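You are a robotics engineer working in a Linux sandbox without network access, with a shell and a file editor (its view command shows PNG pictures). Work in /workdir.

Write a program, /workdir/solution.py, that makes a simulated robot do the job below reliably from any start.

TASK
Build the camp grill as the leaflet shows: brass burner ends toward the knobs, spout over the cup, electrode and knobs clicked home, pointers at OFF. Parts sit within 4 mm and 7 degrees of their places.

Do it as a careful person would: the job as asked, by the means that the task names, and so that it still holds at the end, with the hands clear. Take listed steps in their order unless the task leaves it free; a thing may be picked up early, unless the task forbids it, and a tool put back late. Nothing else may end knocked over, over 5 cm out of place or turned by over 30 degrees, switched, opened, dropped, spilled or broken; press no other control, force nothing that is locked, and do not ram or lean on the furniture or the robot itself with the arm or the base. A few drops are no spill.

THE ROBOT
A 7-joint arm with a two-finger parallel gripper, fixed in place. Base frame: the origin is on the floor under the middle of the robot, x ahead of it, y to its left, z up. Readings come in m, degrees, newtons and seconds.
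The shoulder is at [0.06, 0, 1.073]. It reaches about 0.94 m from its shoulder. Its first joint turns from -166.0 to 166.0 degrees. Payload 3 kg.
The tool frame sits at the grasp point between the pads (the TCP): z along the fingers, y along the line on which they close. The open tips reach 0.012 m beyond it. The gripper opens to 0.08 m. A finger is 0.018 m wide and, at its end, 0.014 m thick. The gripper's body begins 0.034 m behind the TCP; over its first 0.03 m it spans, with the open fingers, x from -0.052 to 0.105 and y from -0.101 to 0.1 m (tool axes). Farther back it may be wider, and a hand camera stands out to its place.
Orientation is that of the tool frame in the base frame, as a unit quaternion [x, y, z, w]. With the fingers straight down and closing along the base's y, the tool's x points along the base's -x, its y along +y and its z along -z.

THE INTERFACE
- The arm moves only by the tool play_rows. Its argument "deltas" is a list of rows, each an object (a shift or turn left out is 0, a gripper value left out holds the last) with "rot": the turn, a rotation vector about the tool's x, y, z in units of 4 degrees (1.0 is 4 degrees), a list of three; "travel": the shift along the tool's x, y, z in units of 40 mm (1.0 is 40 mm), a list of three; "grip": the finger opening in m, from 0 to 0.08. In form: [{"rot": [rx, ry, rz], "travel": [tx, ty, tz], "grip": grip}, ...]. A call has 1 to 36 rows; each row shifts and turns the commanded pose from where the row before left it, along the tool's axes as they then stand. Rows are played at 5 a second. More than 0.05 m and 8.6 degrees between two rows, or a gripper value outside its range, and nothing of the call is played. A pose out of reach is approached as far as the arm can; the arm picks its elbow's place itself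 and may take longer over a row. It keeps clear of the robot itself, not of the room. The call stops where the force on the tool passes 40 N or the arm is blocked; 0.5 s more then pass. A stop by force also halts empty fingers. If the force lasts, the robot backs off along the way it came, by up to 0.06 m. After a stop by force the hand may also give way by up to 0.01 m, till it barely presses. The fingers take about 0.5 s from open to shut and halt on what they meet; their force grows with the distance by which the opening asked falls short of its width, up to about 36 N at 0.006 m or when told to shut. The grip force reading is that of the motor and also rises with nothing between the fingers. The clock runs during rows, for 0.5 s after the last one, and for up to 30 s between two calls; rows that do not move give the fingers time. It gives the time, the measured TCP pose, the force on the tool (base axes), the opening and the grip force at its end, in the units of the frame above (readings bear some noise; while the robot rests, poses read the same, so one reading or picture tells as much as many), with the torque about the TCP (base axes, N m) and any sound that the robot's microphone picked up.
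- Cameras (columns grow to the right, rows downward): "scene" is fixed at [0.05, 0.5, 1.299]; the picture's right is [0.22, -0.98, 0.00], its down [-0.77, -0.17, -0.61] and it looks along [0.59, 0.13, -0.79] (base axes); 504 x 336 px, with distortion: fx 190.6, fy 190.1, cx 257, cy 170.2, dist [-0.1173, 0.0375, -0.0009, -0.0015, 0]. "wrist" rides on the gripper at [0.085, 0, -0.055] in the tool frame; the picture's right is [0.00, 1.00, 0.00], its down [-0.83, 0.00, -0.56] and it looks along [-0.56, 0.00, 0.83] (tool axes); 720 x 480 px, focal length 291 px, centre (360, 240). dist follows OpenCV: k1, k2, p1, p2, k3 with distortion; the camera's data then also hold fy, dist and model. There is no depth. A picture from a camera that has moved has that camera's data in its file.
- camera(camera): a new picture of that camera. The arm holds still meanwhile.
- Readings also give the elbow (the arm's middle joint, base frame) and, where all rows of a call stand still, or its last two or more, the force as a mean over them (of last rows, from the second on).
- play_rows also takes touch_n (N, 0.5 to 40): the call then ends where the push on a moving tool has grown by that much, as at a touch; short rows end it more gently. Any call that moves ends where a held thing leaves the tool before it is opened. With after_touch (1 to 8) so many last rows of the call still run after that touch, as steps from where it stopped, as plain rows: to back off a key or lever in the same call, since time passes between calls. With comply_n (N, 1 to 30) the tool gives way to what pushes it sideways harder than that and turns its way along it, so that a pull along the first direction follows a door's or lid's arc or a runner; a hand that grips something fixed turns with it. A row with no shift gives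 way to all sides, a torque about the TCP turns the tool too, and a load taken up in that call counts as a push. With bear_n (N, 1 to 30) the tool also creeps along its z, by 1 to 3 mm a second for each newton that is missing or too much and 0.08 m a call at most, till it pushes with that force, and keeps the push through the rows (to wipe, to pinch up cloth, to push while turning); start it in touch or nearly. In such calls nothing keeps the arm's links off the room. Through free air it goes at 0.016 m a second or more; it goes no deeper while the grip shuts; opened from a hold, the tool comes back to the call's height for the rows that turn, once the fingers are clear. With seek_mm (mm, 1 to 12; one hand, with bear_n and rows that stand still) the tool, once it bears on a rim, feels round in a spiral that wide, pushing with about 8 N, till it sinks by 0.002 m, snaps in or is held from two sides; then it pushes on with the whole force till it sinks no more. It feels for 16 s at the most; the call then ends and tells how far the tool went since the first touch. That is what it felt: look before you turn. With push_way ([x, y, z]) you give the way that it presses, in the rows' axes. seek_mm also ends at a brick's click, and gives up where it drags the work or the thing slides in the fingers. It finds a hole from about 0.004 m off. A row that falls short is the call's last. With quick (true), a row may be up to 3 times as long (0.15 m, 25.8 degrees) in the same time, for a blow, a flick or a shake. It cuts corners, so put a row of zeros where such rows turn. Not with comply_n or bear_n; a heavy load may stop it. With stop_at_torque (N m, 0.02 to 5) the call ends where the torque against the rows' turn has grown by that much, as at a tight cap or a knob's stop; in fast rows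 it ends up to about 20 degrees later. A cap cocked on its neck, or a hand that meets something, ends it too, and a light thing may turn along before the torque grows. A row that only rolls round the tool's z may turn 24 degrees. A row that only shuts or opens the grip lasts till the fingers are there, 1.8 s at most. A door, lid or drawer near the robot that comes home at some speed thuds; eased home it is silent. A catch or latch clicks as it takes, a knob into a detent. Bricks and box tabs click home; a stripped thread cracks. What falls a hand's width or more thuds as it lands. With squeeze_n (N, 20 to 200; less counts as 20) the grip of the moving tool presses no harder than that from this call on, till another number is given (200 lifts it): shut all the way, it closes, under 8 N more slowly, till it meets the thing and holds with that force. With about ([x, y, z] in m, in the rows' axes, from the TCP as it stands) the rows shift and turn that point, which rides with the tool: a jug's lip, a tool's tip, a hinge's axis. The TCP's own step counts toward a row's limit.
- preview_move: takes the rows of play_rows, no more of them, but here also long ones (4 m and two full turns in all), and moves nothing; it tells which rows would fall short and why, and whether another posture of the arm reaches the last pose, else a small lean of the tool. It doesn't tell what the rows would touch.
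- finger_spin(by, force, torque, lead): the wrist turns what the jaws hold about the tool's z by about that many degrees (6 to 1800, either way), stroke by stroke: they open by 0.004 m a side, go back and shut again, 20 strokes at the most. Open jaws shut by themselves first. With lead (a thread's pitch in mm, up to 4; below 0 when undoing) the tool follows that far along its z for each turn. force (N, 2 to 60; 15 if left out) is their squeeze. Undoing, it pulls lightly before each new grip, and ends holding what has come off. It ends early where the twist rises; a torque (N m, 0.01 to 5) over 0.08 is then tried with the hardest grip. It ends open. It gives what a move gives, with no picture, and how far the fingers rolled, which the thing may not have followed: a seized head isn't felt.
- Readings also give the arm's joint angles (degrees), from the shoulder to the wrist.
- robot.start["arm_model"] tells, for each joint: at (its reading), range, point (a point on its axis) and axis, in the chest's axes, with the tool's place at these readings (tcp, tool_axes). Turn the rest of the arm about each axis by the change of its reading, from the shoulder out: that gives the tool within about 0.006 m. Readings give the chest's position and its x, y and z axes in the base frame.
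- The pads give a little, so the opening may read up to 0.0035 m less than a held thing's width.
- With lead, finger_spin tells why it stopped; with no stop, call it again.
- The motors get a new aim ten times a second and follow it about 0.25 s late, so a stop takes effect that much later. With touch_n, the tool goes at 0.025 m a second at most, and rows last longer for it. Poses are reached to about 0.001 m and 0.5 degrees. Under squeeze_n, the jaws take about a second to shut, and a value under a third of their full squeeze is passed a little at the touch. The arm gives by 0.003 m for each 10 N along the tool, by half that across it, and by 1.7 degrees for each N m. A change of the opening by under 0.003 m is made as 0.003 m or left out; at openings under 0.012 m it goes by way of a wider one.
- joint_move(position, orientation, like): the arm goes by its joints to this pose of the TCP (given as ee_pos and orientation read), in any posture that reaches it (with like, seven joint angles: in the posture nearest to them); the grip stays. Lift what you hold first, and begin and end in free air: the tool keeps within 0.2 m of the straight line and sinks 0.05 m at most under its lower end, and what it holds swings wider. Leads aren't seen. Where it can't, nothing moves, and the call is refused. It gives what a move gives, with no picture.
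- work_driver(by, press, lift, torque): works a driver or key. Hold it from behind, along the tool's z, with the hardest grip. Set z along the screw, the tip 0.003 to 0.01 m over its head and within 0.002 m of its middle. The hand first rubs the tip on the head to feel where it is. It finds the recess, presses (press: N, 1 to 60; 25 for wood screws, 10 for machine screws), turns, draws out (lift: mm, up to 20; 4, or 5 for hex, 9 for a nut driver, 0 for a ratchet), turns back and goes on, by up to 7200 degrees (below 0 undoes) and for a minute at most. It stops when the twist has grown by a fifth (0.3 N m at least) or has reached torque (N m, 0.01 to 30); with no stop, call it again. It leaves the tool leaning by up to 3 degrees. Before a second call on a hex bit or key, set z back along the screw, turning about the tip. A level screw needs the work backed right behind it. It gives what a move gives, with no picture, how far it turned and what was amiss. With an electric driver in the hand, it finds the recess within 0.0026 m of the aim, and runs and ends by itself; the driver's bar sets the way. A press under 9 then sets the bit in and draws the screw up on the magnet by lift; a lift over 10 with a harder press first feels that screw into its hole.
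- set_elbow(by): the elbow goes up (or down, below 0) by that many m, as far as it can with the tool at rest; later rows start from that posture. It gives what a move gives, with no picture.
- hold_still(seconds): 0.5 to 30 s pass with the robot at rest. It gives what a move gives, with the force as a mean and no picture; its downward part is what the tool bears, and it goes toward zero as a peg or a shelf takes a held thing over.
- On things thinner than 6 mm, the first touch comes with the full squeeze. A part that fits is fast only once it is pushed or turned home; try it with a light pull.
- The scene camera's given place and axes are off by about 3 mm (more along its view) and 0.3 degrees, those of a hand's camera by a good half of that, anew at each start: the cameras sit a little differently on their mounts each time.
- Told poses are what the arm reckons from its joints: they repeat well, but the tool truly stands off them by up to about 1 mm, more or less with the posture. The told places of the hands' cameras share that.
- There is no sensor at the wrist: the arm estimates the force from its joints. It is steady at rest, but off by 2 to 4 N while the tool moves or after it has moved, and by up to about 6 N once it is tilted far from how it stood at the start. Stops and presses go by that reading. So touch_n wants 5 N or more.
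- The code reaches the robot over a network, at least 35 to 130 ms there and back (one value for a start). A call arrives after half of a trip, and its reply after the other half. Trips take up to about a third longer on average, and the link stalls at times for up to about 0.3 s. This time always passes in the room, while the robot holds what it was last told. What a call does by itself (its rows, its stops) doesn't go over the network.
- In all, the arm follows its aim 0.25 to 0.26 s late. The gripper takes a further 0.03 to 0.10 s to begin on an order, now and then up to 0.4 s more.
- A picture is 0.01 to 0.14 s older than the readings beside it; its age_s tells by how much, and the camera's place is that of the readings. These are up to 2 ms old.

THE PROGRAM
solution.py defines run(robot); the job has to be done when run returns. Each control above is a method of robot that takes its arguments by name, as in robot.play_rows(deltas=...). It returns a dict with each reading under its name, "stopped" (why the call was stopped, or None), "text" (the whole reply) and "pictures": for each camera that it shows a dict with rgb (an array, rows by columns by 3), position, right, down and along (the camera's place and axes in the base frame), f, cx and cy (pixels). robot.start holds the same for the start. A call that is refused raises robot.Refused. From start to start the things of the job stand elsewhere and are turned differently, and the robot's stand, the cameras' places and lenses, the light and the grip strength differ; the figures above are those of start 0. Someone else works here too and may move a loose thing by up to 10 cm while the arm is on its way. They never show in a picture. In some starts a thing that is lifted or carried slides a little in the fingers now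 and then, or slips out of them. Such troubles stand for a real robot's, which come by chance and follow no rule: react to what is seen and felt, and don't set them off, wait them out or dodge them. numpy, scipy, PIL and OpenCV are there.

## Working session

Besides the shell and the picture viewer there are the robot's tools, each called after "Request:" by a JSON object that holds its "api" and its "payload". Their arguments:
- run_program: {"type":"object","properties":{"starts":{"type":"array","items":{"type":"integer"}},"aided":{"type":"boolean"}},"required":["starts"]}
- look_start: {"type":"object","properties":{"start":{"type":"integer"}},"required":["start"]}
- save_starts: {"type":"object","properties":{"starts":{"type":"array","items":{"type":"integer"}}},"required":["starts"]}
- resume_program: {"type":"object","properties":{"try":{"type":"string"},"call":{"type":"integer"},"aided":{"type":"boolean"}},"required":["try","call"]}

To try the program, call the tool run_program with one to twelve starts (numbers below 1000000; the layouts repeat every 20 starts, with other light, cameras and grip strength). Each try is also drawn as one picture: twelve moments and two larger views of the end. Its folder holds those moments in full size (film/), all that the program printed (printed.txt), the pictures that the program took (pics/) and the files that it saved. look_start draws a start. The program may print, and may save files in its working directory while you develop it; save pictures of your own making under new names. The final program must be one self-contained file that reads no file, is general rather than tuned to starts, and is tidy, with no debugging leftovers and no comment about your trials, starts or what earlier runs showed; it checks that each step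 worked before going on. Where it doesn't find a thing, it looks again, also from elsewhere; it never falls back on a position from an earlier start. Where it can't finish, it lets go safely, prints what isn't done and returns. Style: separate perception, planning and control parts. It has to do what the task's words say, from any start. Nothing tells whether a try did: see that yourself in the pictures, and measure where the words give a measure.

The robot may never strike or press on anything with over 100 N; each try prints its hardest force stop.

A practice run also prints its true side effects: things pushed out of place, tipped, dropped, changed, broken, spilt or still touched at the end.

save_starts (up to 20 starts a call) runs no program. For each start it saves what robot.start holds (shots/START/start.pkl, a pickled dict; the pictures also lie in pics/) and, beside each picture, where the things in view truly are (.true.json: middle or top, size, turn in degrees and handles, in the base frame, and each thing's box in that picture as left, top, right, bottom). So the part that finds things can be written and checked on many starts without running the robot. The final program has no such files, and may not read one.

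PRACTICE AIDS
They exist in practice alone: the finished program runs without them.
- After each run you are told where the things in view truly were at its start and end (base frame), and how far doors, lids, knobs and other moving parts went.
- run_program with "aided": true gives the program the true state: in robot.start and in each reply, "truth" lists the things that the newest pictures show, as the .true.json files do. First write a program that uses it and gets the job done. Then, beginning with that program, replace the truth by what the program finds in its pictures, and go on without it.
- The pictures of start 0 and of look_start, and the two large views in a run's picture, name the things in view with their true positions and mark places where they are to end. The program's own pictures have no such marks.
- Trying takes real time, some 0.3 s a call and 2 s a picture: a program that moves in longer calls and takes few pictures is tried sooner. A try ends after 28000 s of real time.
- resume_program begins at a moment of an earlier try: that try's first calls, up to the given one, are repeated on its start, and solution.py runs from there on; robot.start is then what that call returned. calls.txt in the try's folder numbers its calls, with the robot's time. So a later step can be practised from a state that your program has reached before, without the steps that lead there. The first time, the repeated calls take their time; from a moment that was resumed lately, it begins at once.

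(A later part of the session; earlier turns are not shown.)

```bash
cd /workdir && cat src/27_relief.py src/30_fit.py src/35_search.py
```

```text
# ----------------------------------------------------------------------------
# Geometry: free space above the table
# ----------------------------------------------------------------------------

class Relief:
    """How high things stand over each square mm. What is above it can also leave straight up."""

    BORDER = 90

    def __init__(self, things, heading):
        local = [(shape, turn(z=-heading) @ pose) for shape, pose in things]
        outline = np.vstack([apply(pose, shape.hull) for shape, pose in local])[:, :2]
        corner = outline.min(0) - self.BORDER
        self.to_map = shift(*-corner) @ turn(z=-heading)
        heights = np.full((outline.max(0) + self.BORDER - corner).astype(int), TABLE_TOP, np.float32)
        for shape, pose in things:
            for planes, corners in zip(shape.planes, shape.corners):
                self._stamp(heights, planes @ inverse(self.to_map @ pose), apply(self.to_map @ pose, corners))
        self.maps = {0: heights}

    @staticmethod
    def _stamp(heights, planes, corners):
        low, high = np.floor(corners.min(0)).astype(int), np.ceil(corners.max(0)).astype(int) + 1
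        x, y = np.ogrid[low[0]:high[0], low[1]:high[1]]
        top, bottom = corners[:, 2].max() + 0 * (x + y), corners[:, 2].min() + 0 * (x + y)
        for a, b, c, d in planes:
            level = (0.3 * np.hypot(a, b) - d - a * x - b * y) / (c if abs(c) > 1e-6 else 1e-6)
            top, bottom = (np.minimum(top, level), bottom) if c > -1e-6 else (top, np.maximum(bottom, level))
        patch = heights[low[0]:high[0], low[1]:high[1]]
        patch[:] = np.maximum(patch, np.where(top >= bottom, top, 0))

    def _heights(self, x, y, margin):
        """The height at these places of the map, with all things widened by the margin."""
        if margin not in self.maps:
            self.maps[margin] = cv2.dilate(self.maps[0], np.ones((2 * margin + 1,) * 2, np.uint8))
        rows, columns = self.maps[0].shape
        return self.maps[margin].take(np.clip(x + 0.5, 0, rows - 1).astype(np.int32) * columns
                                      + np.clip(y + 0.5, 0, columns - 1).astype(np.int32))

    def room(self, poses, points, *margins):
        """For each margin and pose, how far the points stay above things widened by that margin."""
        poses, points = (self.to_map @ np.reshape(poses, (-1, 4, 4))).astype(np.float32), np.float32(points).T
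        rooms = []
        for some in np.array_split(poses, len(poses) * points.shape[1] // 200000 + 1):
            x, y, z = (some[:, :3, :3] @ points + some[:, :3, 3:]).transpose(1, 0, 2)
            rooms.append([(z - self._heights(x, y, margin)).min(1) for margin in margins])
        return np.hstack(rooms)

    def dropped(self, spots, feet, margin, settles):
        """The poses of a body let down over each spot; one that settles tips till it is lowest."""
        centres = np.float32(apply(self.to_map, np.c_[spots, np.zeros(len(spots))])).T
        offsets, feet = np.float32(feet @ self.to_map[:3, :3].T), np.float32(feet)
        lifts = self._heights(offsets[:, :1] + centres[0], offsets[:, 1:2] + centres[1], margin) - feet[:, 2:]
        heights, slopes = lifts.max(0), np.zeros((len(spots), 2), np.float32)
        uneven = np.flatnonzero(np.ptp(lifts + feet[:, 2:], axis=0) > 2 if settles else [])
        lifts, along = lifts[:, uneven], np.float32(np.linalg.svd(feet[:, :2])[2])
        for step, way in product((0.3, 0.2, 0.1, 0.05, 0.025), (along[0], -along[0], along[1], -along[1])):
            tipped_lifts = lifts - (feet[:, :2] @ (step * way))[:, None]
            lower = tipped_lifts.max(0) < heights[uneven] - 0.1
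            lifts[:, lower] = tipped_lifts[:, lower]
            heights[uneven[lower]] = lifts[:, lower].max(0)
            slopes[uneven[lower]] += step * way
        poses = np.tile(np.eye(4), (len(spots), 1, 1))
        poses[:, :3, 3] = np.c_[spots, heights]
        if len(uneven):
            poses[uneven, :3, :3] = Rotation.from_rotvec(np.c_[slopes[uneven, ::-1] * (1, -1), 0 * uneven]).as_matrix()
        return poses
# ----------------------------------------------------------------------------
# Perception: fitting the models to pictures
# ----------------------------------------------------------------------------

NOMINAL_MOUNT = frame(unit([[0, 1, 0], [-0.827, 0, -0.5623], [-0.5623, 0, 0.827]]).T, (85, 0, -55))

# Bounds of log(red / green), log(green / blue) and log(green), with the table as white.
COLOURS = {
    "dark": ((-0.15, -0.20, -4.00), (0.10, 0.08, -0.70)),
    "steel": ((-0.10, -0.12, -0.70), (0.10, 0.14, 1.00)),
    "white": ((-0.10, -0.10, -0.40), (0.12, 0.20, 1.00)),
    "red": ((0.50, -0.20, -2.00), (1.20, 0.15, -0.30)),
    "tan": ((0.12, 0.23, -1.00), (0.26, 0.42, 0.00)),
    "brass": ((0.18, 0.75, -1.30), (0.50, 2.20, 0.40)),
    "orange": ((0.25, 0.50, -0.45), (0.50, 1.20, 0.70)),
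}
COLOUR_BLUR = (0.05, 0.08, 0.2)


class Lens:
    """What is learnt about the wrist camera in a run: its place on the tool and its white."""

    def __init__(self):
        self.mount = NOMINAL_MOUNT
        self.white = np.full(3, 150.0)

    def likeness(self, rgb, colour):
        """How well raw pixel values match a named colour, from 0 to 1."""
        level = np.log((rgb + 4) / (self.white + 4)).astype(np.float32)
        features = (level[..., 0] - level[..., 1], level[..., 1] - level[..., 2], level[..., 1])
        excess = sum((np.maximum(np.maximum(low - value, value - high), 0) / blur) ** 2
                     for value, low, high, blur in zip(features, *COLOURS[colour], COLOUR_BLUR))
        return np.exp(-0.5 * excess)


class View:
    """A wrist picture with the tool's pose and the finger opening that go with it."""

    def __init__(self, picture, tool, opening, lens):
        self.rgb = np.asarray(picture["rgb"])
        self.focal = float(picture["f"])
        self.centre = np.array([picture["cx"], picture["cy"]], float) - 0.5
        self.tool, self.opening, self.lens = tool, opening, lens
        self.size = np.array(self.rgb.shape[1::-1])
        self.gain = 200.0 / max(np.percentile(self.rgb[::4, ::4], 95), 20.0)
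        self.image = cv2.GaussianBlur(self.rgb.astype(np.float32) * np.float32(self.gain), (0, 0), 0.6)
        self.riders = [(finger_shape(opening, 1.2), frame())]      # what rides on the tool and hides things
        self.fresh = np.ones(self.rgb.shape[:2], np.uint8)          # the pixels whose edges count

    @property
    def camera(self):
        return self.tool @ self.lens.mount

    def pixels(self, in_camera):
        return in_camera[..., :2] / np.maximum(in_camera[..., 2:], 1.0) * self.focal + self.centre

    def project(self, points):
        return self.pixels(apply(inverse(self.camera), points))

    def contains(self, pixels, border=4):
        return ((pixels > border) & (pixels < self.size - (border + 1, border + 14))).all(-1)

    def shows(self, points, others=()):
        """Which points of the base frame are in the picture, with nothing known in front."""
        shown = self.contains(self.project(points))
        for shape, pose in [*((shape, self.tool @ pose) for shape, pose in self.riders), *others]:
            if shown.any():
                local = inverse(pose)
                shown[shown] = ~shape.hides(apply(local, self.camera[:3, 3]), apply(local, points[shown]), 0.3)
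        return shown

    def colours(self, points):
        return sample(self.image, self.project(points)[None])[0] / self.gain


def sample(image, pixels):
    return cv2.remap(image, np.ascontiguousarray(pixels, np.float32), None, cv2.INTER_LINEAR,
                     borderMode=cv2.BORDER_REPLICATE)


def visible_edges(view, shape, pose, others=(), reach=2):
    """The model's edge points that the view should show: points, pixels, normals, indices."""
    to_camera = inverse(view.camera) @ pose
    eye = inverse(to_camera)[:3, 3]
    points, tangents = shape.edges_from(eye)
    pixels = view.pixels(apply(to_camera, points))
    along = view.pixels(apply(to_camera, points + tangents)) - pixels
    depth = apply(to_camera, points)[:, 2]
    keep = view.contains(pixels) & (np.linalg.norm(along, axis=1) * depth > 0.2 * view.focal)
    keep[:len(shape.fine)] &= ~shape.fine | (reach * depth[:len(shape.fine)] < 1.6 * view.focal)
    keep[keep] = view.fresh[tuple(np.round(pixels[keep]).astype(int).T[::-1])] > 0
    keep[keep] = view.shows(apply(pose, points[keep]), others)
    keep[keep] = ~shape.hides(eye, points[keep])
    along = unit(along[keep])
    return points[keep], pixels[keep], np.c_[-along[:, 1], along[:, 0]], np.flatnonzero(keep)


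def unexplained(view, things):
    """The view without the edges that the known things account for."""
    rest = copy(view)
    rest.fresh = view.fresh.copy()
    for k, (shape, pose) in enumerate(things):
        _, pixels, normals, _ = visible_edges(view, shape, pose, things[:k] + things[k + 1:])
        along = 4 * normals[:, ::-1] * (1, -1)
        cv2.polylines(rest.fresh, list(np.round(np.stack([pixels - along, pixels + along], 1)).astype(np.int32)), False, 0, 3)
    return rest


def nearest_edges(view, pixels, normals, reach):
    """Along each normal, the offset in pixels of the likeliest edge, and its strength."""
    steps = np.arange(-reach - 1.0, reach + 1.01, 0.5)
    line = pixels[:, None] + steps[None, :, None] * normals[:, None]
    along = np.c_[normals[:, 1], -normals[:, 0]][:, None]
    profile = sum(sample(view.image, line + k * along) for k in (-1.5, -0.5, 0.5, 1.5)) / 4
    slope = np.linalg.norm(profile[:, 2:] - profile[:, :-2], axis=2) / np.sqrt(3)
    left, middle, right = slope[:, :-2], slope[:, 1:-1], slope[:, 2:]
    merit = np.sqrt(middle) * np.exp(-(steps[2:-2] / reach) ** 2) * ((middle >= left) & (middle > right))
    best = np.arange(len(pixels)), merit.argmax(1)
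    bend = np.minimum(left[best] - 2 * middle[best] + right[best], -1e-6)
    offset = steps[2:-2][best[1]] + np.clip(0.25 * (left[best] - right[best]) / bend, -0.25, 0.25)
    level = profile[:, 2:-2].mean(2)[best]
    return offset, np.where(merit[best] > 0, middle[best] * np.sqrt(120.0 / (level + 20.0)), 0.0)


def match_edges(view, shape, pose, reach, others=()):
    """For each edge point: its place, how a shift moves it across the edge, the gap, a weight."""
    points, pixels, normals, _ = visible_edges(view, shape, pose, others, reach)
    if not len(points):
        return np.zeros((0, 3)), np.zeros((0, 3)), np.zeros(0), np.zeros(0)
    offset, strength = nearest_edges(view, pixels, normals, reach)
    seen = apply(inverse(view.camera) @ pose, points)
    slope = np.c_[normals, -(normals * seen[:, :2]).sum(1) / seen[:, 2]] * view.focal / seen[:, 2:]
    return apply(pose, points), slope @ view.camera[:3, :3].T, offset, np.clip((strength - 1.5) / 6.0, 0.0, 1.0)


def match_all(views, shape, pose, reach, others=()):
    matches = [match_edges(view, shape, pose, reach, others) for view in views]
    return [np.concatenate(column) for column in zip(*matches)]


def by_twist(points, slope, pivot):
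    """How a twist of the thing in the frame pivot moves its edge points."""
    slope = slope @ pivot[:3, :3]
    return np.c_[slope, np.radians(np.cross(apply(inverse(pivot), points), slope))]


def robust_solve(matrix, offset, weight, slack, home, scale):
    """Least squares, held toward home, that discounts edges which disagree with the rest."""
    stiffness = 1.0 / np.asarray(slack, float) ** 2
    step = np.zeros(matrix.shape[1])
    for _ in range(5):
        trust = weight / (1 + ((offset - matrix @ step) / scale) ** 2) ** 2
        normal = matrix.T @ (matrix * trust[:, None]) + np.diag(stiffness)
        step = np.linalg.solve(normal, matrix.T @ (trust * offset) + stiffness * home)
    return step


def fit_pose(views, shape, pose, slack, reaches=(6, 4, 3, 2, 2), others=(), pivot=None, anchor=None):
    """Moves the pose till the model's edges lie on those of the pictures.

    slack tells, for the six freedoms of the frame pivot, how far the thing is likely off anchor.
    """
    anchor = pose if anchor is None else anchor
    pivot = shift(*apply(anchor, shape.middle)) if pivot is None else pivot
    for reach in reaches:
        points, slope, offset, weight = match_all(views, shape, pose, reach, others)
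        home = to_twist(inverse(pivot) @ anchor @ inverse(pose) @ pivot)
        step = robust_solve(by_twist(points, slope, pivot), offset, weight, slack, home, 0.5 * reach)
        pose = pivot @ from_twist(step) @ inverse(pivot) @ pose
    return pose


def edge_support(views, shape, pose, others=()):
    """The share of the edges in view that the pictures confirm, and their number."""
    _, _, offset, weight = match_all(views, shape, pose, 2.5, others)
    agreement = np.sqrt(weight) * np.exp(-(offset / 1.2) ** 2)
    return agreement.sum() / max(len(offset), 1), len(offset)


def colour_support(views, shape, pose, others=()):
    """How well the least matching of the model's colours in view is confirmed."""
    found = {}
    for colour, points in shape.paints:
        for view in views:
            facing = points[~shape.hides(apply(inverse(pose), view.camera[:3, 3]), points, -0.8)]
            shown = apply(pose, facing)[view.shows(apply(pose, facing), others)]
            if len(shown):
                found.setdefault(colour, []).extend(view.lens.likeness(view.colours(shown), colour))
    return min((np.mean(values) for values in found.values()), default=0.0 if shape.paints else 1.0)


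def support(views, shape, pose, others=(), colourless=0.4):
    """From 0 to 1, how well the pictures bear out that the thing is at this pose."""
    share, count = edge_support(views, shape, pose, others)
    in_view = min(1.0, count / min(len(shape.points) / 4, 100))
    return share * in_view * min(1.0, colourless + colour_support(views, shape, pose, others))


def calibrate(views, shape, pose):
    """Finds the camera's place on the tool from views of a thing that stands on the table."""
    lens, count = views[0].lens, len(views)
    anchor = planar(*pose[:2, 3], TABLE_TOP, yaw_of(pose))
    told, cameras = [view.tool for view in views], [view.camera for view in views]
    for reach in (10, 8, 8, 6, 6, 5, 4, 3, 3, 2, 2, 2):
        play = (0.1, 0.1, 0.1, 0.02, 0.02, 0.02) if reach > 5 else (0.4, 0.4, 0.4, 0.05, 0.05, 0.05)
        slack = np.r_[20, 20, 0.3, 0.05, 0.05, 5, 3, 3, 3, 0.4, 0.4, 0.4, np.tile(play, count)]
        equations = []
        for number, view in enumerate(views):
            points, slope, offset, weight = match_edges(view, shape, pose, reach)
            by_camera = -by_twist(points, slope, view.camera)
            by_view = np.kron(np.eye(count)[number], by_camera)
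            equations.append((np.c_[by_twist(points, slope, pose), by_camera, by_view], offset, weight))
        home = [inverse(pose) @ anchor, inverse(lens.mount) @ NOMINAL_MOUNT]
        home += [inverse(camera) @ tool @ lens.mount for camera, tool in zip(cameras, told)]
        step = robust_solve(*(np.concatenate(column) for column in zip(*equations)), slack,
                            np.concatenate([to_twist(way) for way in home]), 0.5 * reach).reshape(-1, 6)
        pose, lens.mount = pose @ from_twist(step[0]), lens.mount @ from_twist(step[1])
        cameras = [camera @ from_twist(step[1]) @ from_twist(own) for camera, own in zip(cameras, step[2:])]
        for view, camera in zip(views, cameras):
            view.tool = camera @ inverse(lens.mount)
    return pose


def table_white(views, points):
    """The colour of the bare table: the light share of what is seen at these points."""
    colours = np.vstack([view.colours(points[view.shows(points)]) for view in views])
    level = colours.min(1)
    low, high = np.percentile(level, [65, 90])
    return np.median(colours[(level >= low) & (level <= high)], 0)
# ----------------------------------------------------------------------------
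# Perception: searching a stretch of the table for a thing
# ----------------------------------------------------------------------------

class Overview:
    """Views laid flat on level planes over a square, to try a model at all its places at once."""

    DIRECTIONS = 18

    def __init__(self, views, centre, half_width, cell):
        self.views, self.cell = views, cell
        self.count = 2 * int(half_width / cell)
        self.corner = np.array(centre[:2]) - (self.count - 1) / 2 * cell
        self.masks = [self._clear_pixels(view) for view in views]
        self.layers = {}

    @staticmethod
    def _clear_pixels(view):
        mask = np.zeros(view.rgb.shape[:2], np.float32)
        mask[3:-16, 3:-3] = 1
        for shape, pose in view.riders:
            for corners in shape.corners:
                outline = cv2.convexHull(view.project(apply(view.tool @ pose, corners)).astype(np.int32))
                cv2.fillConvexPoly(mask, outline, 0)
        return cv2.erode(mask, np.ones((5, 5))) * view.fresh

    def _flat(self, view, image, height, fineness):
        """The image on the level plane, with fineness pixels to a cell."""
        size = self.cell / fineness
        origin = self.corner - (self.cell - size) / 2
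        plane = inverse(view.camera)[:3] @ [[size, 0, origin[0]], [0, size, origin[1]], [0, 0, height], [0, 0, 1]]
        lens = np.array([[view.focal, 0, view.centre[0]], [0, view.focal, view.centre[1]], [0, 0, 1]])
        flat = cv2.warpPerspective(image, lens @ plane, (self.count * fineness,) * 2,
                                   flags=cv2.INTER_LINEAR | cv2.WARP_INVERSE_MAP)
        if image.ndim == 2:
            steps = np.arange(self.count * fineness)
            flat *= plane[2, 0] * steps + plane[2, 1] * steps[:, None] + plane[2, 2] > 40
        return flat

    def _edges(self, view, height):
        """Edge strength, from 0 to 1, as a complex number at twice the edge's angle."""
        flat = np.sqrt(self._flat(view, view.image, height, 2) + 10)
        dx, dy = (cv2.Sobel(flat, cv2.CV_32F, *order, scale=0.125) for order in ((1, 0), (0, 1)))
        xx, yy, xy = (cv2.transform(a * b, np.ones((1, 3))) for a, b in ((dx, dx), (dy, dy), (dx, dy)))
        vector = np.dstack([yy - xx, -2 * xy]) / (xx + yy + 0.15)[..., None]
        vector = cv2.resize(cv2.GaussianBlur(vector, (0, 0), 1.0), (self.count,) * 2, interpolation=cv2.INTER_AREA)
        return vector[..., 0] + 1j * vector[..., 1]

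    def layer(self, colour, height):
        """The map of a colour, or of the edges where colour is None, over all views."""
        if (colour, height) not in self.layers:
            total, weights = np.zeros((self.count,) * 2, np.float32), 0.02
            for view, mask in zip(self.views, self.masks):
                weight = self._flat(view, mask, height, 1)
                if not weight.any():
                    continue
                if colour is None:
                    found = self._edges(view, height)
                else:
                    found = view.lens.likeness(self._flat(view, view.image, height, 1) / view.gain, colour)
                total, weights = total + weight * found, weights + weight
            self.layers[colour, height] = (total / weights).astype(np.float32 if colour else np.complex64)
        return self.layers[colour, height]

    def _facing(self, colour, height, angle):
        """The same map, with only the edges that run at this angle."""
        step = 0 if colour else round(angle / np.pi * self.DIRECTIONS) % self.DIRECTIONS
        if (colour, height, step) not in self.layers:
            facing = self.layer(colour, height) * np.exp(-2j * np.pi * step / self.DIRECTIONS)
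            self.layers[colour, height, step] = facing.real.astype(np.float32)
        return self.layers[colour, height, step]

    def _probes(self, shape, rest, number):
        """What a thing at rest shows from above: (colour, point, edge angle, weight)."""
        eye = apply(inverse(rest), (0, 0, 1e4))
        points, tangents = shape.edges_from(eye)
        tangents = tangents @ rest[:3, :3].T
        keep = (np.abs(tangents[:, 2]) < 0.75) & ~shape.hides(eye, points)
        keep[:len(shape.fine)] &= ~shape.fine
        chosen = np.flatnonzero(keep)[::keep.sum() // number + 1]
        probes = [(None, apply(rest, points[k]), np.arctan2(tangents[k, 1], tangents[k, 0]), 2 / len(chosen))
                  for k in chosen]
        spots = {}
        for colour, points in shape.paints:
            for point in points[~shape.hides(eye, points, -0.8)]:
                spots.setdefault(colour, []).append(apply(rest, point))
        return probes + [(colour, point, 0.0, 1 / len(points) / len(spots))
                         for colour, points in spots.items() for point in points]

    def _yaws(self, points, span):
        radius = np.linalg.norm(points[:, :2], axis=1).max() / self.cell
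        return np.linspace(0, span, int(np.radians(span) * radius / 1.5) + 4, endpoint=False)

    @staticmethod
    def _peaks(score, number):
        rows, columns = np.nonzero(score >= cv2.dilate(score, np.ones((7, 7))))
        order = np.argsort(-score[rows, columns])[:number]
        return zip(rows[order], columns[order])

    def likely_poses(self, shape, rest, span, number):
        """The best few poses of a thing that lies as in rest, turned by up to span."""
        probes, count = self._probes(shape, rest, 120), self.count
        points = np.array([probe[1] for probe in probes])
        heights = [int(4 * round(z / 4)) for z in points[:, 2]]
        best, best_yaw = np.full((count, count), -1.0, np.float32), np.zeros((count, count))
        for yaw in self._yaws(points, span):
            score = np.zeros((count, count), np.float32)
            cells = np.round(apply(turn(z=yaw), points)[:, :2] / self.cell).astype(int)
            for (colour, _, angle, weight), (dx, dy), height in zip(probes, cells, heights):
                found = self._facing(colour, height, angle + np.radians(yaw))
                target = score[max(0, -dy):count - max(0, dy), max(0, -dx):count - max(0, dx)]
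                target += np.float32(weight) * found[max(0, dy):count + min(0, dy), max(0, dx):count + min(0, dx)]
            best_yaw[score > best] = yaw
            best = np.maximum(best, score)
        return [planar(*(self.corner + self.cell * np.array([x, y])), 0, best_yaw[y, x]) @ rest
                for y, x in self._peaks(best, number)]

    def _score(self, probes, poses, yaw):
        """How well the maps bear out the probes at each of the poses."""
        score, levels = np.zeros(len(poses), np.float32), np.arange(TABLE_TOP, TABLE_TOP + 160, 4)
        to_cells = np.diag([1 / self.cell, 1 / self.cell, 1 / 4, 1]) @ shift(*-self.corner, -TABLE_TOP)
        poses = np.float32(np.ascontiguousarray((to_cells @ poses)[:, :3].transpose(1, 2, 0)))
        for colour, point, angle, weight in probes:
            if colour not in self.layers:
                self.layers[colour] = np.array([self.layer(colour, height) for height in levels])
            x, y, z = (np.float32([*point, 1]) @ poses + 0.5).astype(np.int32)
            found = self.layers[colour].ravel().take((z * self.count + y) * self.count + x, mode="clip")
            score += np.float32(weight) * (found if colour else (found * np.complex64(np.exp(-2j * (angle + yaw)))).real)
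        return score

    def fallen_poses(self, shape, rest, span, relief, settles, number):
        """The same for a thing that has come down on whatever stands there: (score, pose)."""
        rest = shift(*-apply(rest, shape.middle)) @ rest
        probes, (feet, spacing) = self._probes(shape, rest, 60), underside(shape, rest)
        spots = self.corner + self.cell * grid_of(*[np.arange(self.count)] * 2)[:, ::-1]
        best, best_poses = np.full(len(spots), -1.0, np.float32), np.zeros((len(spots), 4, 4))
        for yaw in self._yaws(feet, span):
            poses = relief.dropped(spots, apply(turn(z=yaw), feet), spacing, settles) @ turn(z=yaw)
            score = self._score(probes, poses, np.radians(yaw))
            best_poses[score > best] = poses[score > best]
            best = np.maximum(best, score)
        cells = [y * self.count + x for y, x in self._peaks(best.reshape(self.count, -1), number)]
        return [(best[cell], best_poses[cell] @ rest) for cell in cells]


def underside(shape, rest):
    """Points a little within the outline on the underside of a thing at rest, and half their spacing."""
    size = np.ptp(apply(rest, shape.hull), axis=0)[:2]
    spacing = np.clip(np.sqrt(size.prod() / 50), 6, 24)
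    points = apply(rest, shape.skin(spacing / 2))
    points[:, :2] *= np.clip(1 - (spacing + 3) / size, 0.05, 1)
    points = points[np.argsort(points[:, 2])]
    return points[np.unique(np.round(points[:, :2] / spacing), axis=0, return_index=True)[1]], int(spacing / 2)


RESTING = (6, 6, 0.1, 0.1, 0.1, 4)


def overlap(shape, a, b):
    """Whether a thing at pose b would have its middle within one at pose a."""
    middle = apply(inverse(a) @ b, shape.middle)
    return bool(((middle > shape.hull.min(0) - 4) & (middle < shape.hull.max(0) + 4)).all())


def half_turned(shape, pose):
    pivot = shift(*apply(pose, shape.middle))
    return pivot @ turn(z=180) @ inverse(pivot) @ pose


def crowded(shape, pose, others):
    """Whether a thing at this pose would reach well into one of the others."""
    points = apply(pose, shape.middle + 0.8 * (shape.points - shape.middle))
    return any(other.touches(apply(inverse(place), points), -0.8) for other, place in others)


def ranked(views, kind, guesses, others, reach=4, slack=RESTING):
    """The guesses fitted to the views, as (support, pose), best first and each place once."""
    found = []
    for pose in guesses:
        pose = fit_pose(views, kind.shape, pose, slack, (reach, 4, 3, 2), others)
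        if not crowded(kind.shape, pose, others):
            found.append((support(views, kind.shape, pose, others), pose))
    distinct = []
    for quality, pose in sorted(found, key=lambda entry: -entry[0]):
        if not any(overlap(kind.shape, better, pose) for _, better in distinct):
            distinct.append((quality, pose))
    return distinct


def candidates(overview, kind, rests, others, number=6):
    """Where in the overview a thing of this kind may be, lying as in one of the rests."""
    guesses = [pose for rest in rests for pose in overview.likely_poses(kind.shape, rest, kind.span, number)]
    if kind.span > 180:
        guesses += [half_turned(kind.shape, pose) for pose in guesses]
    return ranked(overview.views, kind, guesses, others, 2 * overview.cell)


def resting_on(floor, shape, pose):
    """The pose, with the thing's middle over the origin and its lowest point at the height floor."""
    return shift(*-apply(pose, shape.middle)[:2], floor - apply(pose, shape.hull)[:, 2].min()) @ pose
```

```bash
cd /workdir && cat src/40_world.py src/50_kinematics.py
```

```text
# ----------------------------------------------------------------------------
# Perception: what stands where
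# ----------------------------------------------------------------------------

SURELY_FOUND, FOUND, STILL_THERE, WORTH_A_LOOK = 0.58, 0.45, 0.38, 0.22
HELD_FAST, SLID = (0.3, 0.2, 0.4, 0.15, 0.15, 0.2), (0.7, 0.3, 1.0, 0.7, 1.0, 0.5)
STANDING, ASKEW, PLAY = (5, 5, 0.3, 0.05, 0.05, 4), (5, 5, 3, 3, 3, 4), (1, 1, 0.1, 0.03, 0.03, 0.3)
FALLEN = (6, 6, 6, 8, 8, 8)
ROUND_ABOUT = np.vstack([ring_points(np.zeros(3), UP, radius, count)[0] for radius, count in ((7, 6), (14, 10))])
WORK_AREA = (400.0, 380.0), 620.0
GUARD_CLIPS = {LONG_GUARD: (PLATE_TRAY, [(0, 142)]), SHORT_GUARD: (BURNER_TRAY, [(-20, 142), (20, 105)])}
PACKED_IN = {PLATE: PLATE_TRAY, CUP: PLATE_TRAY, KNOB: PLATE_TRAY, ELECTRODE: PLATE_TRAY,
             SHIELD: BURNER_TRAY, BURNER: BURNER_TRAY}


@dataclass(eq=False)
class Thing:
    kind: Kind
    pose: np.ndarray
    seat: int = None            # the number of the kind's seat, once it is in place
    support: float = 0.0

    @property
    def middle(self):
        return apply(self.pose, self.kind.shape.middle)


class World:
    """The things on the table, as last seen."""

    def __init__(self):
        self.things = []

    def all(self, kind):
        return [thing for thing in self.things if thing.kind is kind]

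    def one(self, kind):
        return next(iter(self.all(kind)), None)

    def loose(self, kind):
        return [thing for thing in self.all(kind) if thing.seat is None]

    def free_seats(self, kind):
        return [seat for seat in range(len(kind.seats)) if all(thing.seat != seat for thing in self.all(kind))]

    def others(self, *left_out):
        return [(thing.kind.shape, thing.pose) for thing in self.things if thing not in left_out]

    def seat_pose(self, kind, seat):
        return self.one(FIREBOX).pose @ kind.seats[seat]

    def seated_in(self, thing):
        return [part for part in self.things if part.seat is not None and thing.kind is FIREBOX]

    def base_of(self, thing):
        return thing if thing.seat is None else self.one(FIREBOX)

    def lying_on(self, thing):
        """The loose parts whose middles are over the firebox, a tray or the plate."""
        if thing.kind is not FIREBOX and not thing.kind.floor:
            return []
        low, high = thing.kind.shape.hull.min(0), thing.kind.shape.hull.max(0) + (0, 0, 100)
        middles = {part: apply(inverse(thing.pose), part.middle) for part in self.things
                   if part.kind.grips and part.seat is None and part is not thing}
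        return [part for part, middle in middles.items() if ((middle > low) & (middle < high)).all()]

    def place(self, thing, pose):
        """Notes a thing's new pose; the parts in it go along, and those on it if it has truly moved."""
        for part in self.seated_in(thing) + self.lying_on(thing) * int(gap(pose, thing.pose)[0] > 2.5):
            part.pose = pose @ inverse(thing.pose) @ part.pose
        thing.pose = pose

    def scene(self, thing, marked=(PLATE,)):
        """The thing's shape, and what else there is. The firebox is one body with the parts in it."""
        parts, shape = self.seated_in(thing), Shape(4)
        for part in [thing, *parts]:
            shape.attach(part.kind.shape, inverse(thing.pose) @ part.pose, part is thing or part.kind in marked)
        return shape, self.others(thing, *parts)

    def refit(self, thing, views, reach=8):
        """Fits a thing anew near where it was last seen; tells whether it is there."""
        def fitted(guess, slack, doubt):
            pose = fit_pose(views, shape, guess, slack, (reach, (reach + 3) / 2, 3, 2, 2), others)
            return support(views, shape, pose, others, 0.75) - doubt, pose

        (shape, others), is_part = self.scene(thing), bool(thing.kind.grips)
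        guesses = [(thing.pose, 0.0)]
        if is_part and thing.kind.span > 180 and thing.seat is None:
            guesses.append((half_turned(shape, thing.pose), 0.02))
        slacks = [(STANDING, 0.0)] + [(ASKEW, 0.12)] * is_part
        found = [fitted(guess, slack, doubt + handicap) for (guess, handicap), (slack, doubt) in product(guesses, slacks)]
        if max(quality for quality, _ in found) < SURELY_FOUND and reach > 4:
            found += [fitted(shift(*offset) @ thing.pose, STANDING, 0.1) for offset in ROUND_ABOUT]
            found += [fitted(raised(thing.pose, height), ASKEW, 0.12) for height in (-12, -6, 6, 12) if is_part]
        thing.support, pose = max(found, key=lambda entry: entry[0])
        if thing.support > STILL_THERE:
            self.place(thing, pose)
            if any(part.kind is PLATE for part in self.seated_in(thing)):
                self._fit_under_plate(thing, views)
        return thing.support > STILL_THERE

    def refresh(self, thing, views):
        """Takes out a small error in a thing's pose, if the views show enough of it."""
        if self.in_view(thing, views):
            self.refit(thing, views, 4)

    def _fit_under_plate(self, firebox, views):
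        """The plate has play on its posts, so in the end only the firebox's own edges count."""
        (shape, others), plate = self.scene(firebox, ()), self.one(PLATE)
        poses = [fit_pose(views, shape, firebox.pose @ shift(x, y), PLAY, (3, 2, 2), others, anchor=firebox.pose)
                 for x, y in grid_of((0, -2, 2), (0, -2, 2))]
        plate_pose = plate.pose
        self.place(firebox, max(poses, key=lambda pose: edge_support(views, shape, pose, others)[0]
                                - 0.02 * gap(pose, firebox.pose)[0]))
        plate.pose = plate_pose

    def add(self, kind, found):
        for quality, pose in found:
            if quality > FOUND and len(self.all(kind)) < kind.count:
                if not any(overlap(kind.shape, thing.pose, pose) for thing in self.all(kind)):
                    self.things.append(Thing(kind, pose))

    def find_furnishings(self, views):
        """Finds the firebox, the leaflet and the two trays, whose closed ends face away from the robot."""
        overview = Overview(views, *WORK_AREA, 4.0)
        for kind in (FIREBOX, LEAFLET):
            if not self.all(kind):
                self.add(kind, candidates(overview, kind, [shift(z=TABLE_TOP)], self.others(), 4))
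        kinds = [kind for kind in (PLATE_TRAY, BURNER_TRAY) if not self.all(kind)]
        options = [candidates(overview, kind, [shift(z=TABLE_TOP)], self.others(), 4) for kind in kinds]
        choices = [choice for choice in product(*options)
                   if len(choice) < 2 or not overlap(PLATE_TRAY.shape, choice[0][1], choice[1][1])]
        best = max(choices, key=lambda choice: sum(quality for quality, _ in choice), default=())
        for kind, (quality, pose) in zip(kinds, best):
            self.add(kind, [(quality + 0.1, pose if pose[:2, 1] @ pose[:2, 3] > 0 else pose @ turn(z=180))])

    def find_parts(self, views):
        """Looks for the parts that are missing, in and round the trays they are packed in."""
        for kind, (tray, clips) in GUARD_CLIPS.items():
            if self.all(tray) and len(self.all(kind)) < kind.count:
                guesses = [self.one(tray).pose @ shift(x, y, TRAY_FLOOR) for x, y in clips]
                self.add(kind, ranked(views, kind, guesses, self.others()))
        overviews = {tray: Overview(views, self.one(tray).pose[:3, 3], 300, 2.0)
                     for tray in (PLATE_TRAY, BURNER_TRAY) if self.all(tray)}
        for kind, tray in PACKED_IN.items():
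            if tray in overviews and len(self.all(kind)) < kind.count:
                rests = [raised(rest, TABLE_TOP + TRAY_FLOOR) for rest in kind.packed]
                self.add(kind, candidates(overviews[tray], kind, rests, self.others()))

    def missing(self):
        return [kind for kind in ORDER if len(self.all(kind)) < kind.count]

    def in_view(self, thing, views):
        shape, others = self.scene(thing)
        return edge_support(views, shape, thing.pose, others)[1] > min(len(shape.points) / 2, 150)

    def find_moved(self, thing, views):
        """Looks for the firebox, a tray or the leaflet round where it stood; tells whether it was found."""
        shape, others = self.scene(thing)
        found = candidates(Overview(views, thing.pose[:3, 3], 360, 3.0), replace(thing.kind, shape=shape),
                           [shift(z=TABLE_TOP)], others if thing.kind is FIREBOX else [])
        found = [(quality, pose) for quality, pose in found if gap(pose, thing.pose)[0] < 160 and quality > STILL_THERE]
        if found:
            pose = found[0][1]
            self.place(thing, pose @ turn(z=180 * (thing.kind.span == 180 and gap(pose, thing.pose)[1] > 90)))
        return bool(found)

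    def strays(self, kind, views, centre, half_width):
        """Where a part may be that has fallen any way up on whatever is near: (support, pose), best first."""
        others, long = self.others(), np.ptp(kind.shape.hull, axis=0).max() > 100
        overview = Overview([unexplained(view, others) for view in views], centre, half_width, 4.0 if long else 2.5)
        relief = Relief(others, 0)
        found = [entry for rest in (*kind.rests, *kind.leans) for entry in overview.fallen_poses(
            kind.shape, rest, 360, relief, long and any(rest is known for known in kind.rests), 6)]
        return self.judge(kind, views, [pose for _, pose in sorted(found, key=lambda entry: -entry[0])[:50]])

    def judge(self, kind, views, guesses):
        """Fits guesses at a fallen part to the edges that no known thing accounts for."""
        others = self.others()
        return ranked([unexplained(view, others) for view in views], kind, guesses, others, 6, FALLEN)

    def as_noted(self, thing, views):
        return self.refit(thing, views) and self.sits_well(thing)

    def sits_well(self, thing):
        """Whether a part that was seated is still near enough to its seat."""
        if thing.seat is None:
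            return True
        shape, seat = thing.kind.shape, self.seat_pose(thing.kind, thing.seat)
        angle = min(gap(thing.pose, pose)[1] for pose in turned_alike(thing.kind, seat, 2))
        return np.linalg.norm(thing.middle - apply(seat, shape.middle)) < 3.5 and angle < 6


def find_in_hand(view, shape, expected):
    """How well the picture bears out a held thing, and its pose in the tool frame; it may have slid."""
    def fitted(guess, slack, doubt):
        pose = fit_pose([view], shape, view.tool @ guess, slack, (4, 4, 3, 2, 2), pivot=view.tool)
        return support([view], shape, pose, colourless=0.75) - doubt, inverse(view.tool) @ pose

    down = -view.tool[2, :3] * (1, 0, 1)
    slides = [*(shift(*way * down) for way in (-2, 0, 2, 4, 6, 9, 12)), *(shift(way) for way in (-3, -1.5, 1.5, 3)),
              *(turn(y=angle) for angle in (-8, -4, 4, 8)), *(turn(x=angle) for angle in (-4, 4))]
    found = [fitted(expected, HELD_FAST, 0.0), *(fitted(slide @ expected, SLID, 0.1) for slide in slides)]
    if max(quality for quality, _ in found) < SURELY_FOUND:
        found += [fitted(shift(x, 0, z) @ turn(y=angle) @ expected, SLID, 0.15)
                  for x, z, angle in grid_of(np.arange(-10, 11, 2.5), (-3, 0, 3, 6), (-12, 0, 12))]
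    return max(found, key=lambda entry: entry[0])
# ----------------------------------------------------------------------------
# Planning: the arm's kinematics
# ----------------------------------------------------------------------------

class Kinematics:
    """The arm as seven turning axes; works on many postures at once."""

    def __init__(self, model, chest):
        self.zero = np.array(model["at"], float)
        self.low, self.high = np.array(model["range"], float).T
        self.axes = unit(model["axis"])
        self.anchors = 1000 * (np.array(model["point"]) + chest)
        rotation = Rotation.from_matrix(np.array(model["tool_axes"]).T).as_matrix()
        self.home = frame(rotation, 1000 * (np.array(model["tcp"]) + chest))
        self.cross = np.cross(np.eye(3)[None], self.axes[:, None])

    def forward(self, joints):
        """Tool poses, and a point on each joint's axis with its direction."""
        angles = np.radians(np.atleast_2d(joints) - self.zero)
        rotation = np.tile(np.eye(3), (len(angles), 1, 1))
        position = np.zeros((len(angles), 3))
        anchors, axes = [], []
        for k in range(7):
            anchors.append(rotation @ self.anchors[k] + position)
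            axes.append(rotation @ self.axes[k])
            angle = angles[:, k, None, None]
            cross = self.cross[k]
            rotation = rotation @ (np.eye(3) + np.sin(angle) * cross + (1 - np.cos(angle)) * (cross @ cross))
            position = anchors[-1] - rotation @ self.anchors[k]
        poses = np.tile(np.eye(4), (len(angles), 1, 1))
        poses[:, :3, :3] = rotation @ self.home[:3, :3]
        poses[:, :3, 3] = rotation @ self.home[:3, 3] + position
        return poses, np.stack(anchors, 1), np.stack(axes, 1)

    def refine(self, targets, joints, steps=40, margin=3.0):
        """Joint angles for the targets near the given ones, and how far each falls short."""
        targets, joints = np.asarray(targets), np.array(joints, float)
        for step in range(steps + 1):
            poses, anchors, axes = self.forward(joints)
            swing = Rotation.from_matrix(targets[:, :3, :3] @ poses[:, :3, :3].transpose(0, 2, 1)).as_rotvec()
            error = np.c_[(targets[:, :3, 3] - poses[:, :3, 3]) / 300, swing]
            if step == steps:
                return joints, 300 * np.linalg.norm(error, axis=1)
            jacobian = np.concatenate([np.cross(axes, poses[:, None, :3, 3] - anchors) / 300, axes], 2)
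            room = np.minimum(joints - self.low, self.high - joints) - margin
            give = np.clip(room / 15, 0.05, 1.0)[:, :, None] * jacobian
            solver = give @ np.linalg.inv(jacobian.transpose(0, 2, 1) @ give + 1e-3 * np.eye(6))
            wish = np.zeros_like(joints)
            if step < steps - 10:
                wish[:, 2] = -0.3 * np.radians(joints[:, 2])
                wish += np.radians(np.clip(self.low + 25 - joints, 0, None) - np.clip(joints - self.high + 25, 0, None))
            change = wish + (solver @ (error - (wish[:, None] @ jacobian)[:, 0])[:, :, None])[:, :, 0]
            change /= np.maximum(1, np.abs(change).max(1, keepdims=True) / 0.35)
            joints = np.clip(joints + np.degrees(change), self.low + margin, self.high - margin)

    def solve(self, targets):
        """Elbow-up postures for the targets, and how far each falls short."""
        targets = np.asarray(targets)
        offset = targets[:, :3, 3] - 200 * targets[:, :3, 2] - self.anchors[0]
        seeds = np.tile([0.0, 15, 0, 115, 0, 50, 0], (len(targets), 1))
        seeds[:, 0] = np.degrees(np.arctan2(offset[:, 1], offset[:, 0]))
        heading = np.degrees(np.arctan2(-targets[:, 0, 1], targets[:, 1, 1]))
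        middle = (self.low[6] + self.high[6]) / 2
        seeds[:, 6] = np.clip(middle + wrap(seeds[:, 0] - heading - middle), self.low[6] + 5, self.high[6] - 5)
        return self.refine(targets, seeds)

    def strain(self, joints):
        """Zero for an easy posture; grows near the joints' ends and at full stretch."""
        room = np.minimum(joints - self.low, self.high - joints)
        cramped = (np.clip(1 - room / 20, 0, None) ** 2).sum(-1)
        stretched = np.clip((55 - joints[..., 3]) / 20, 0, None) ** 2
        return cramped + stretched + 0.3 * (joints[..., 2] / 60) ** 2 + 0.1 * (joints[..., 6] / 180) ** 2
```

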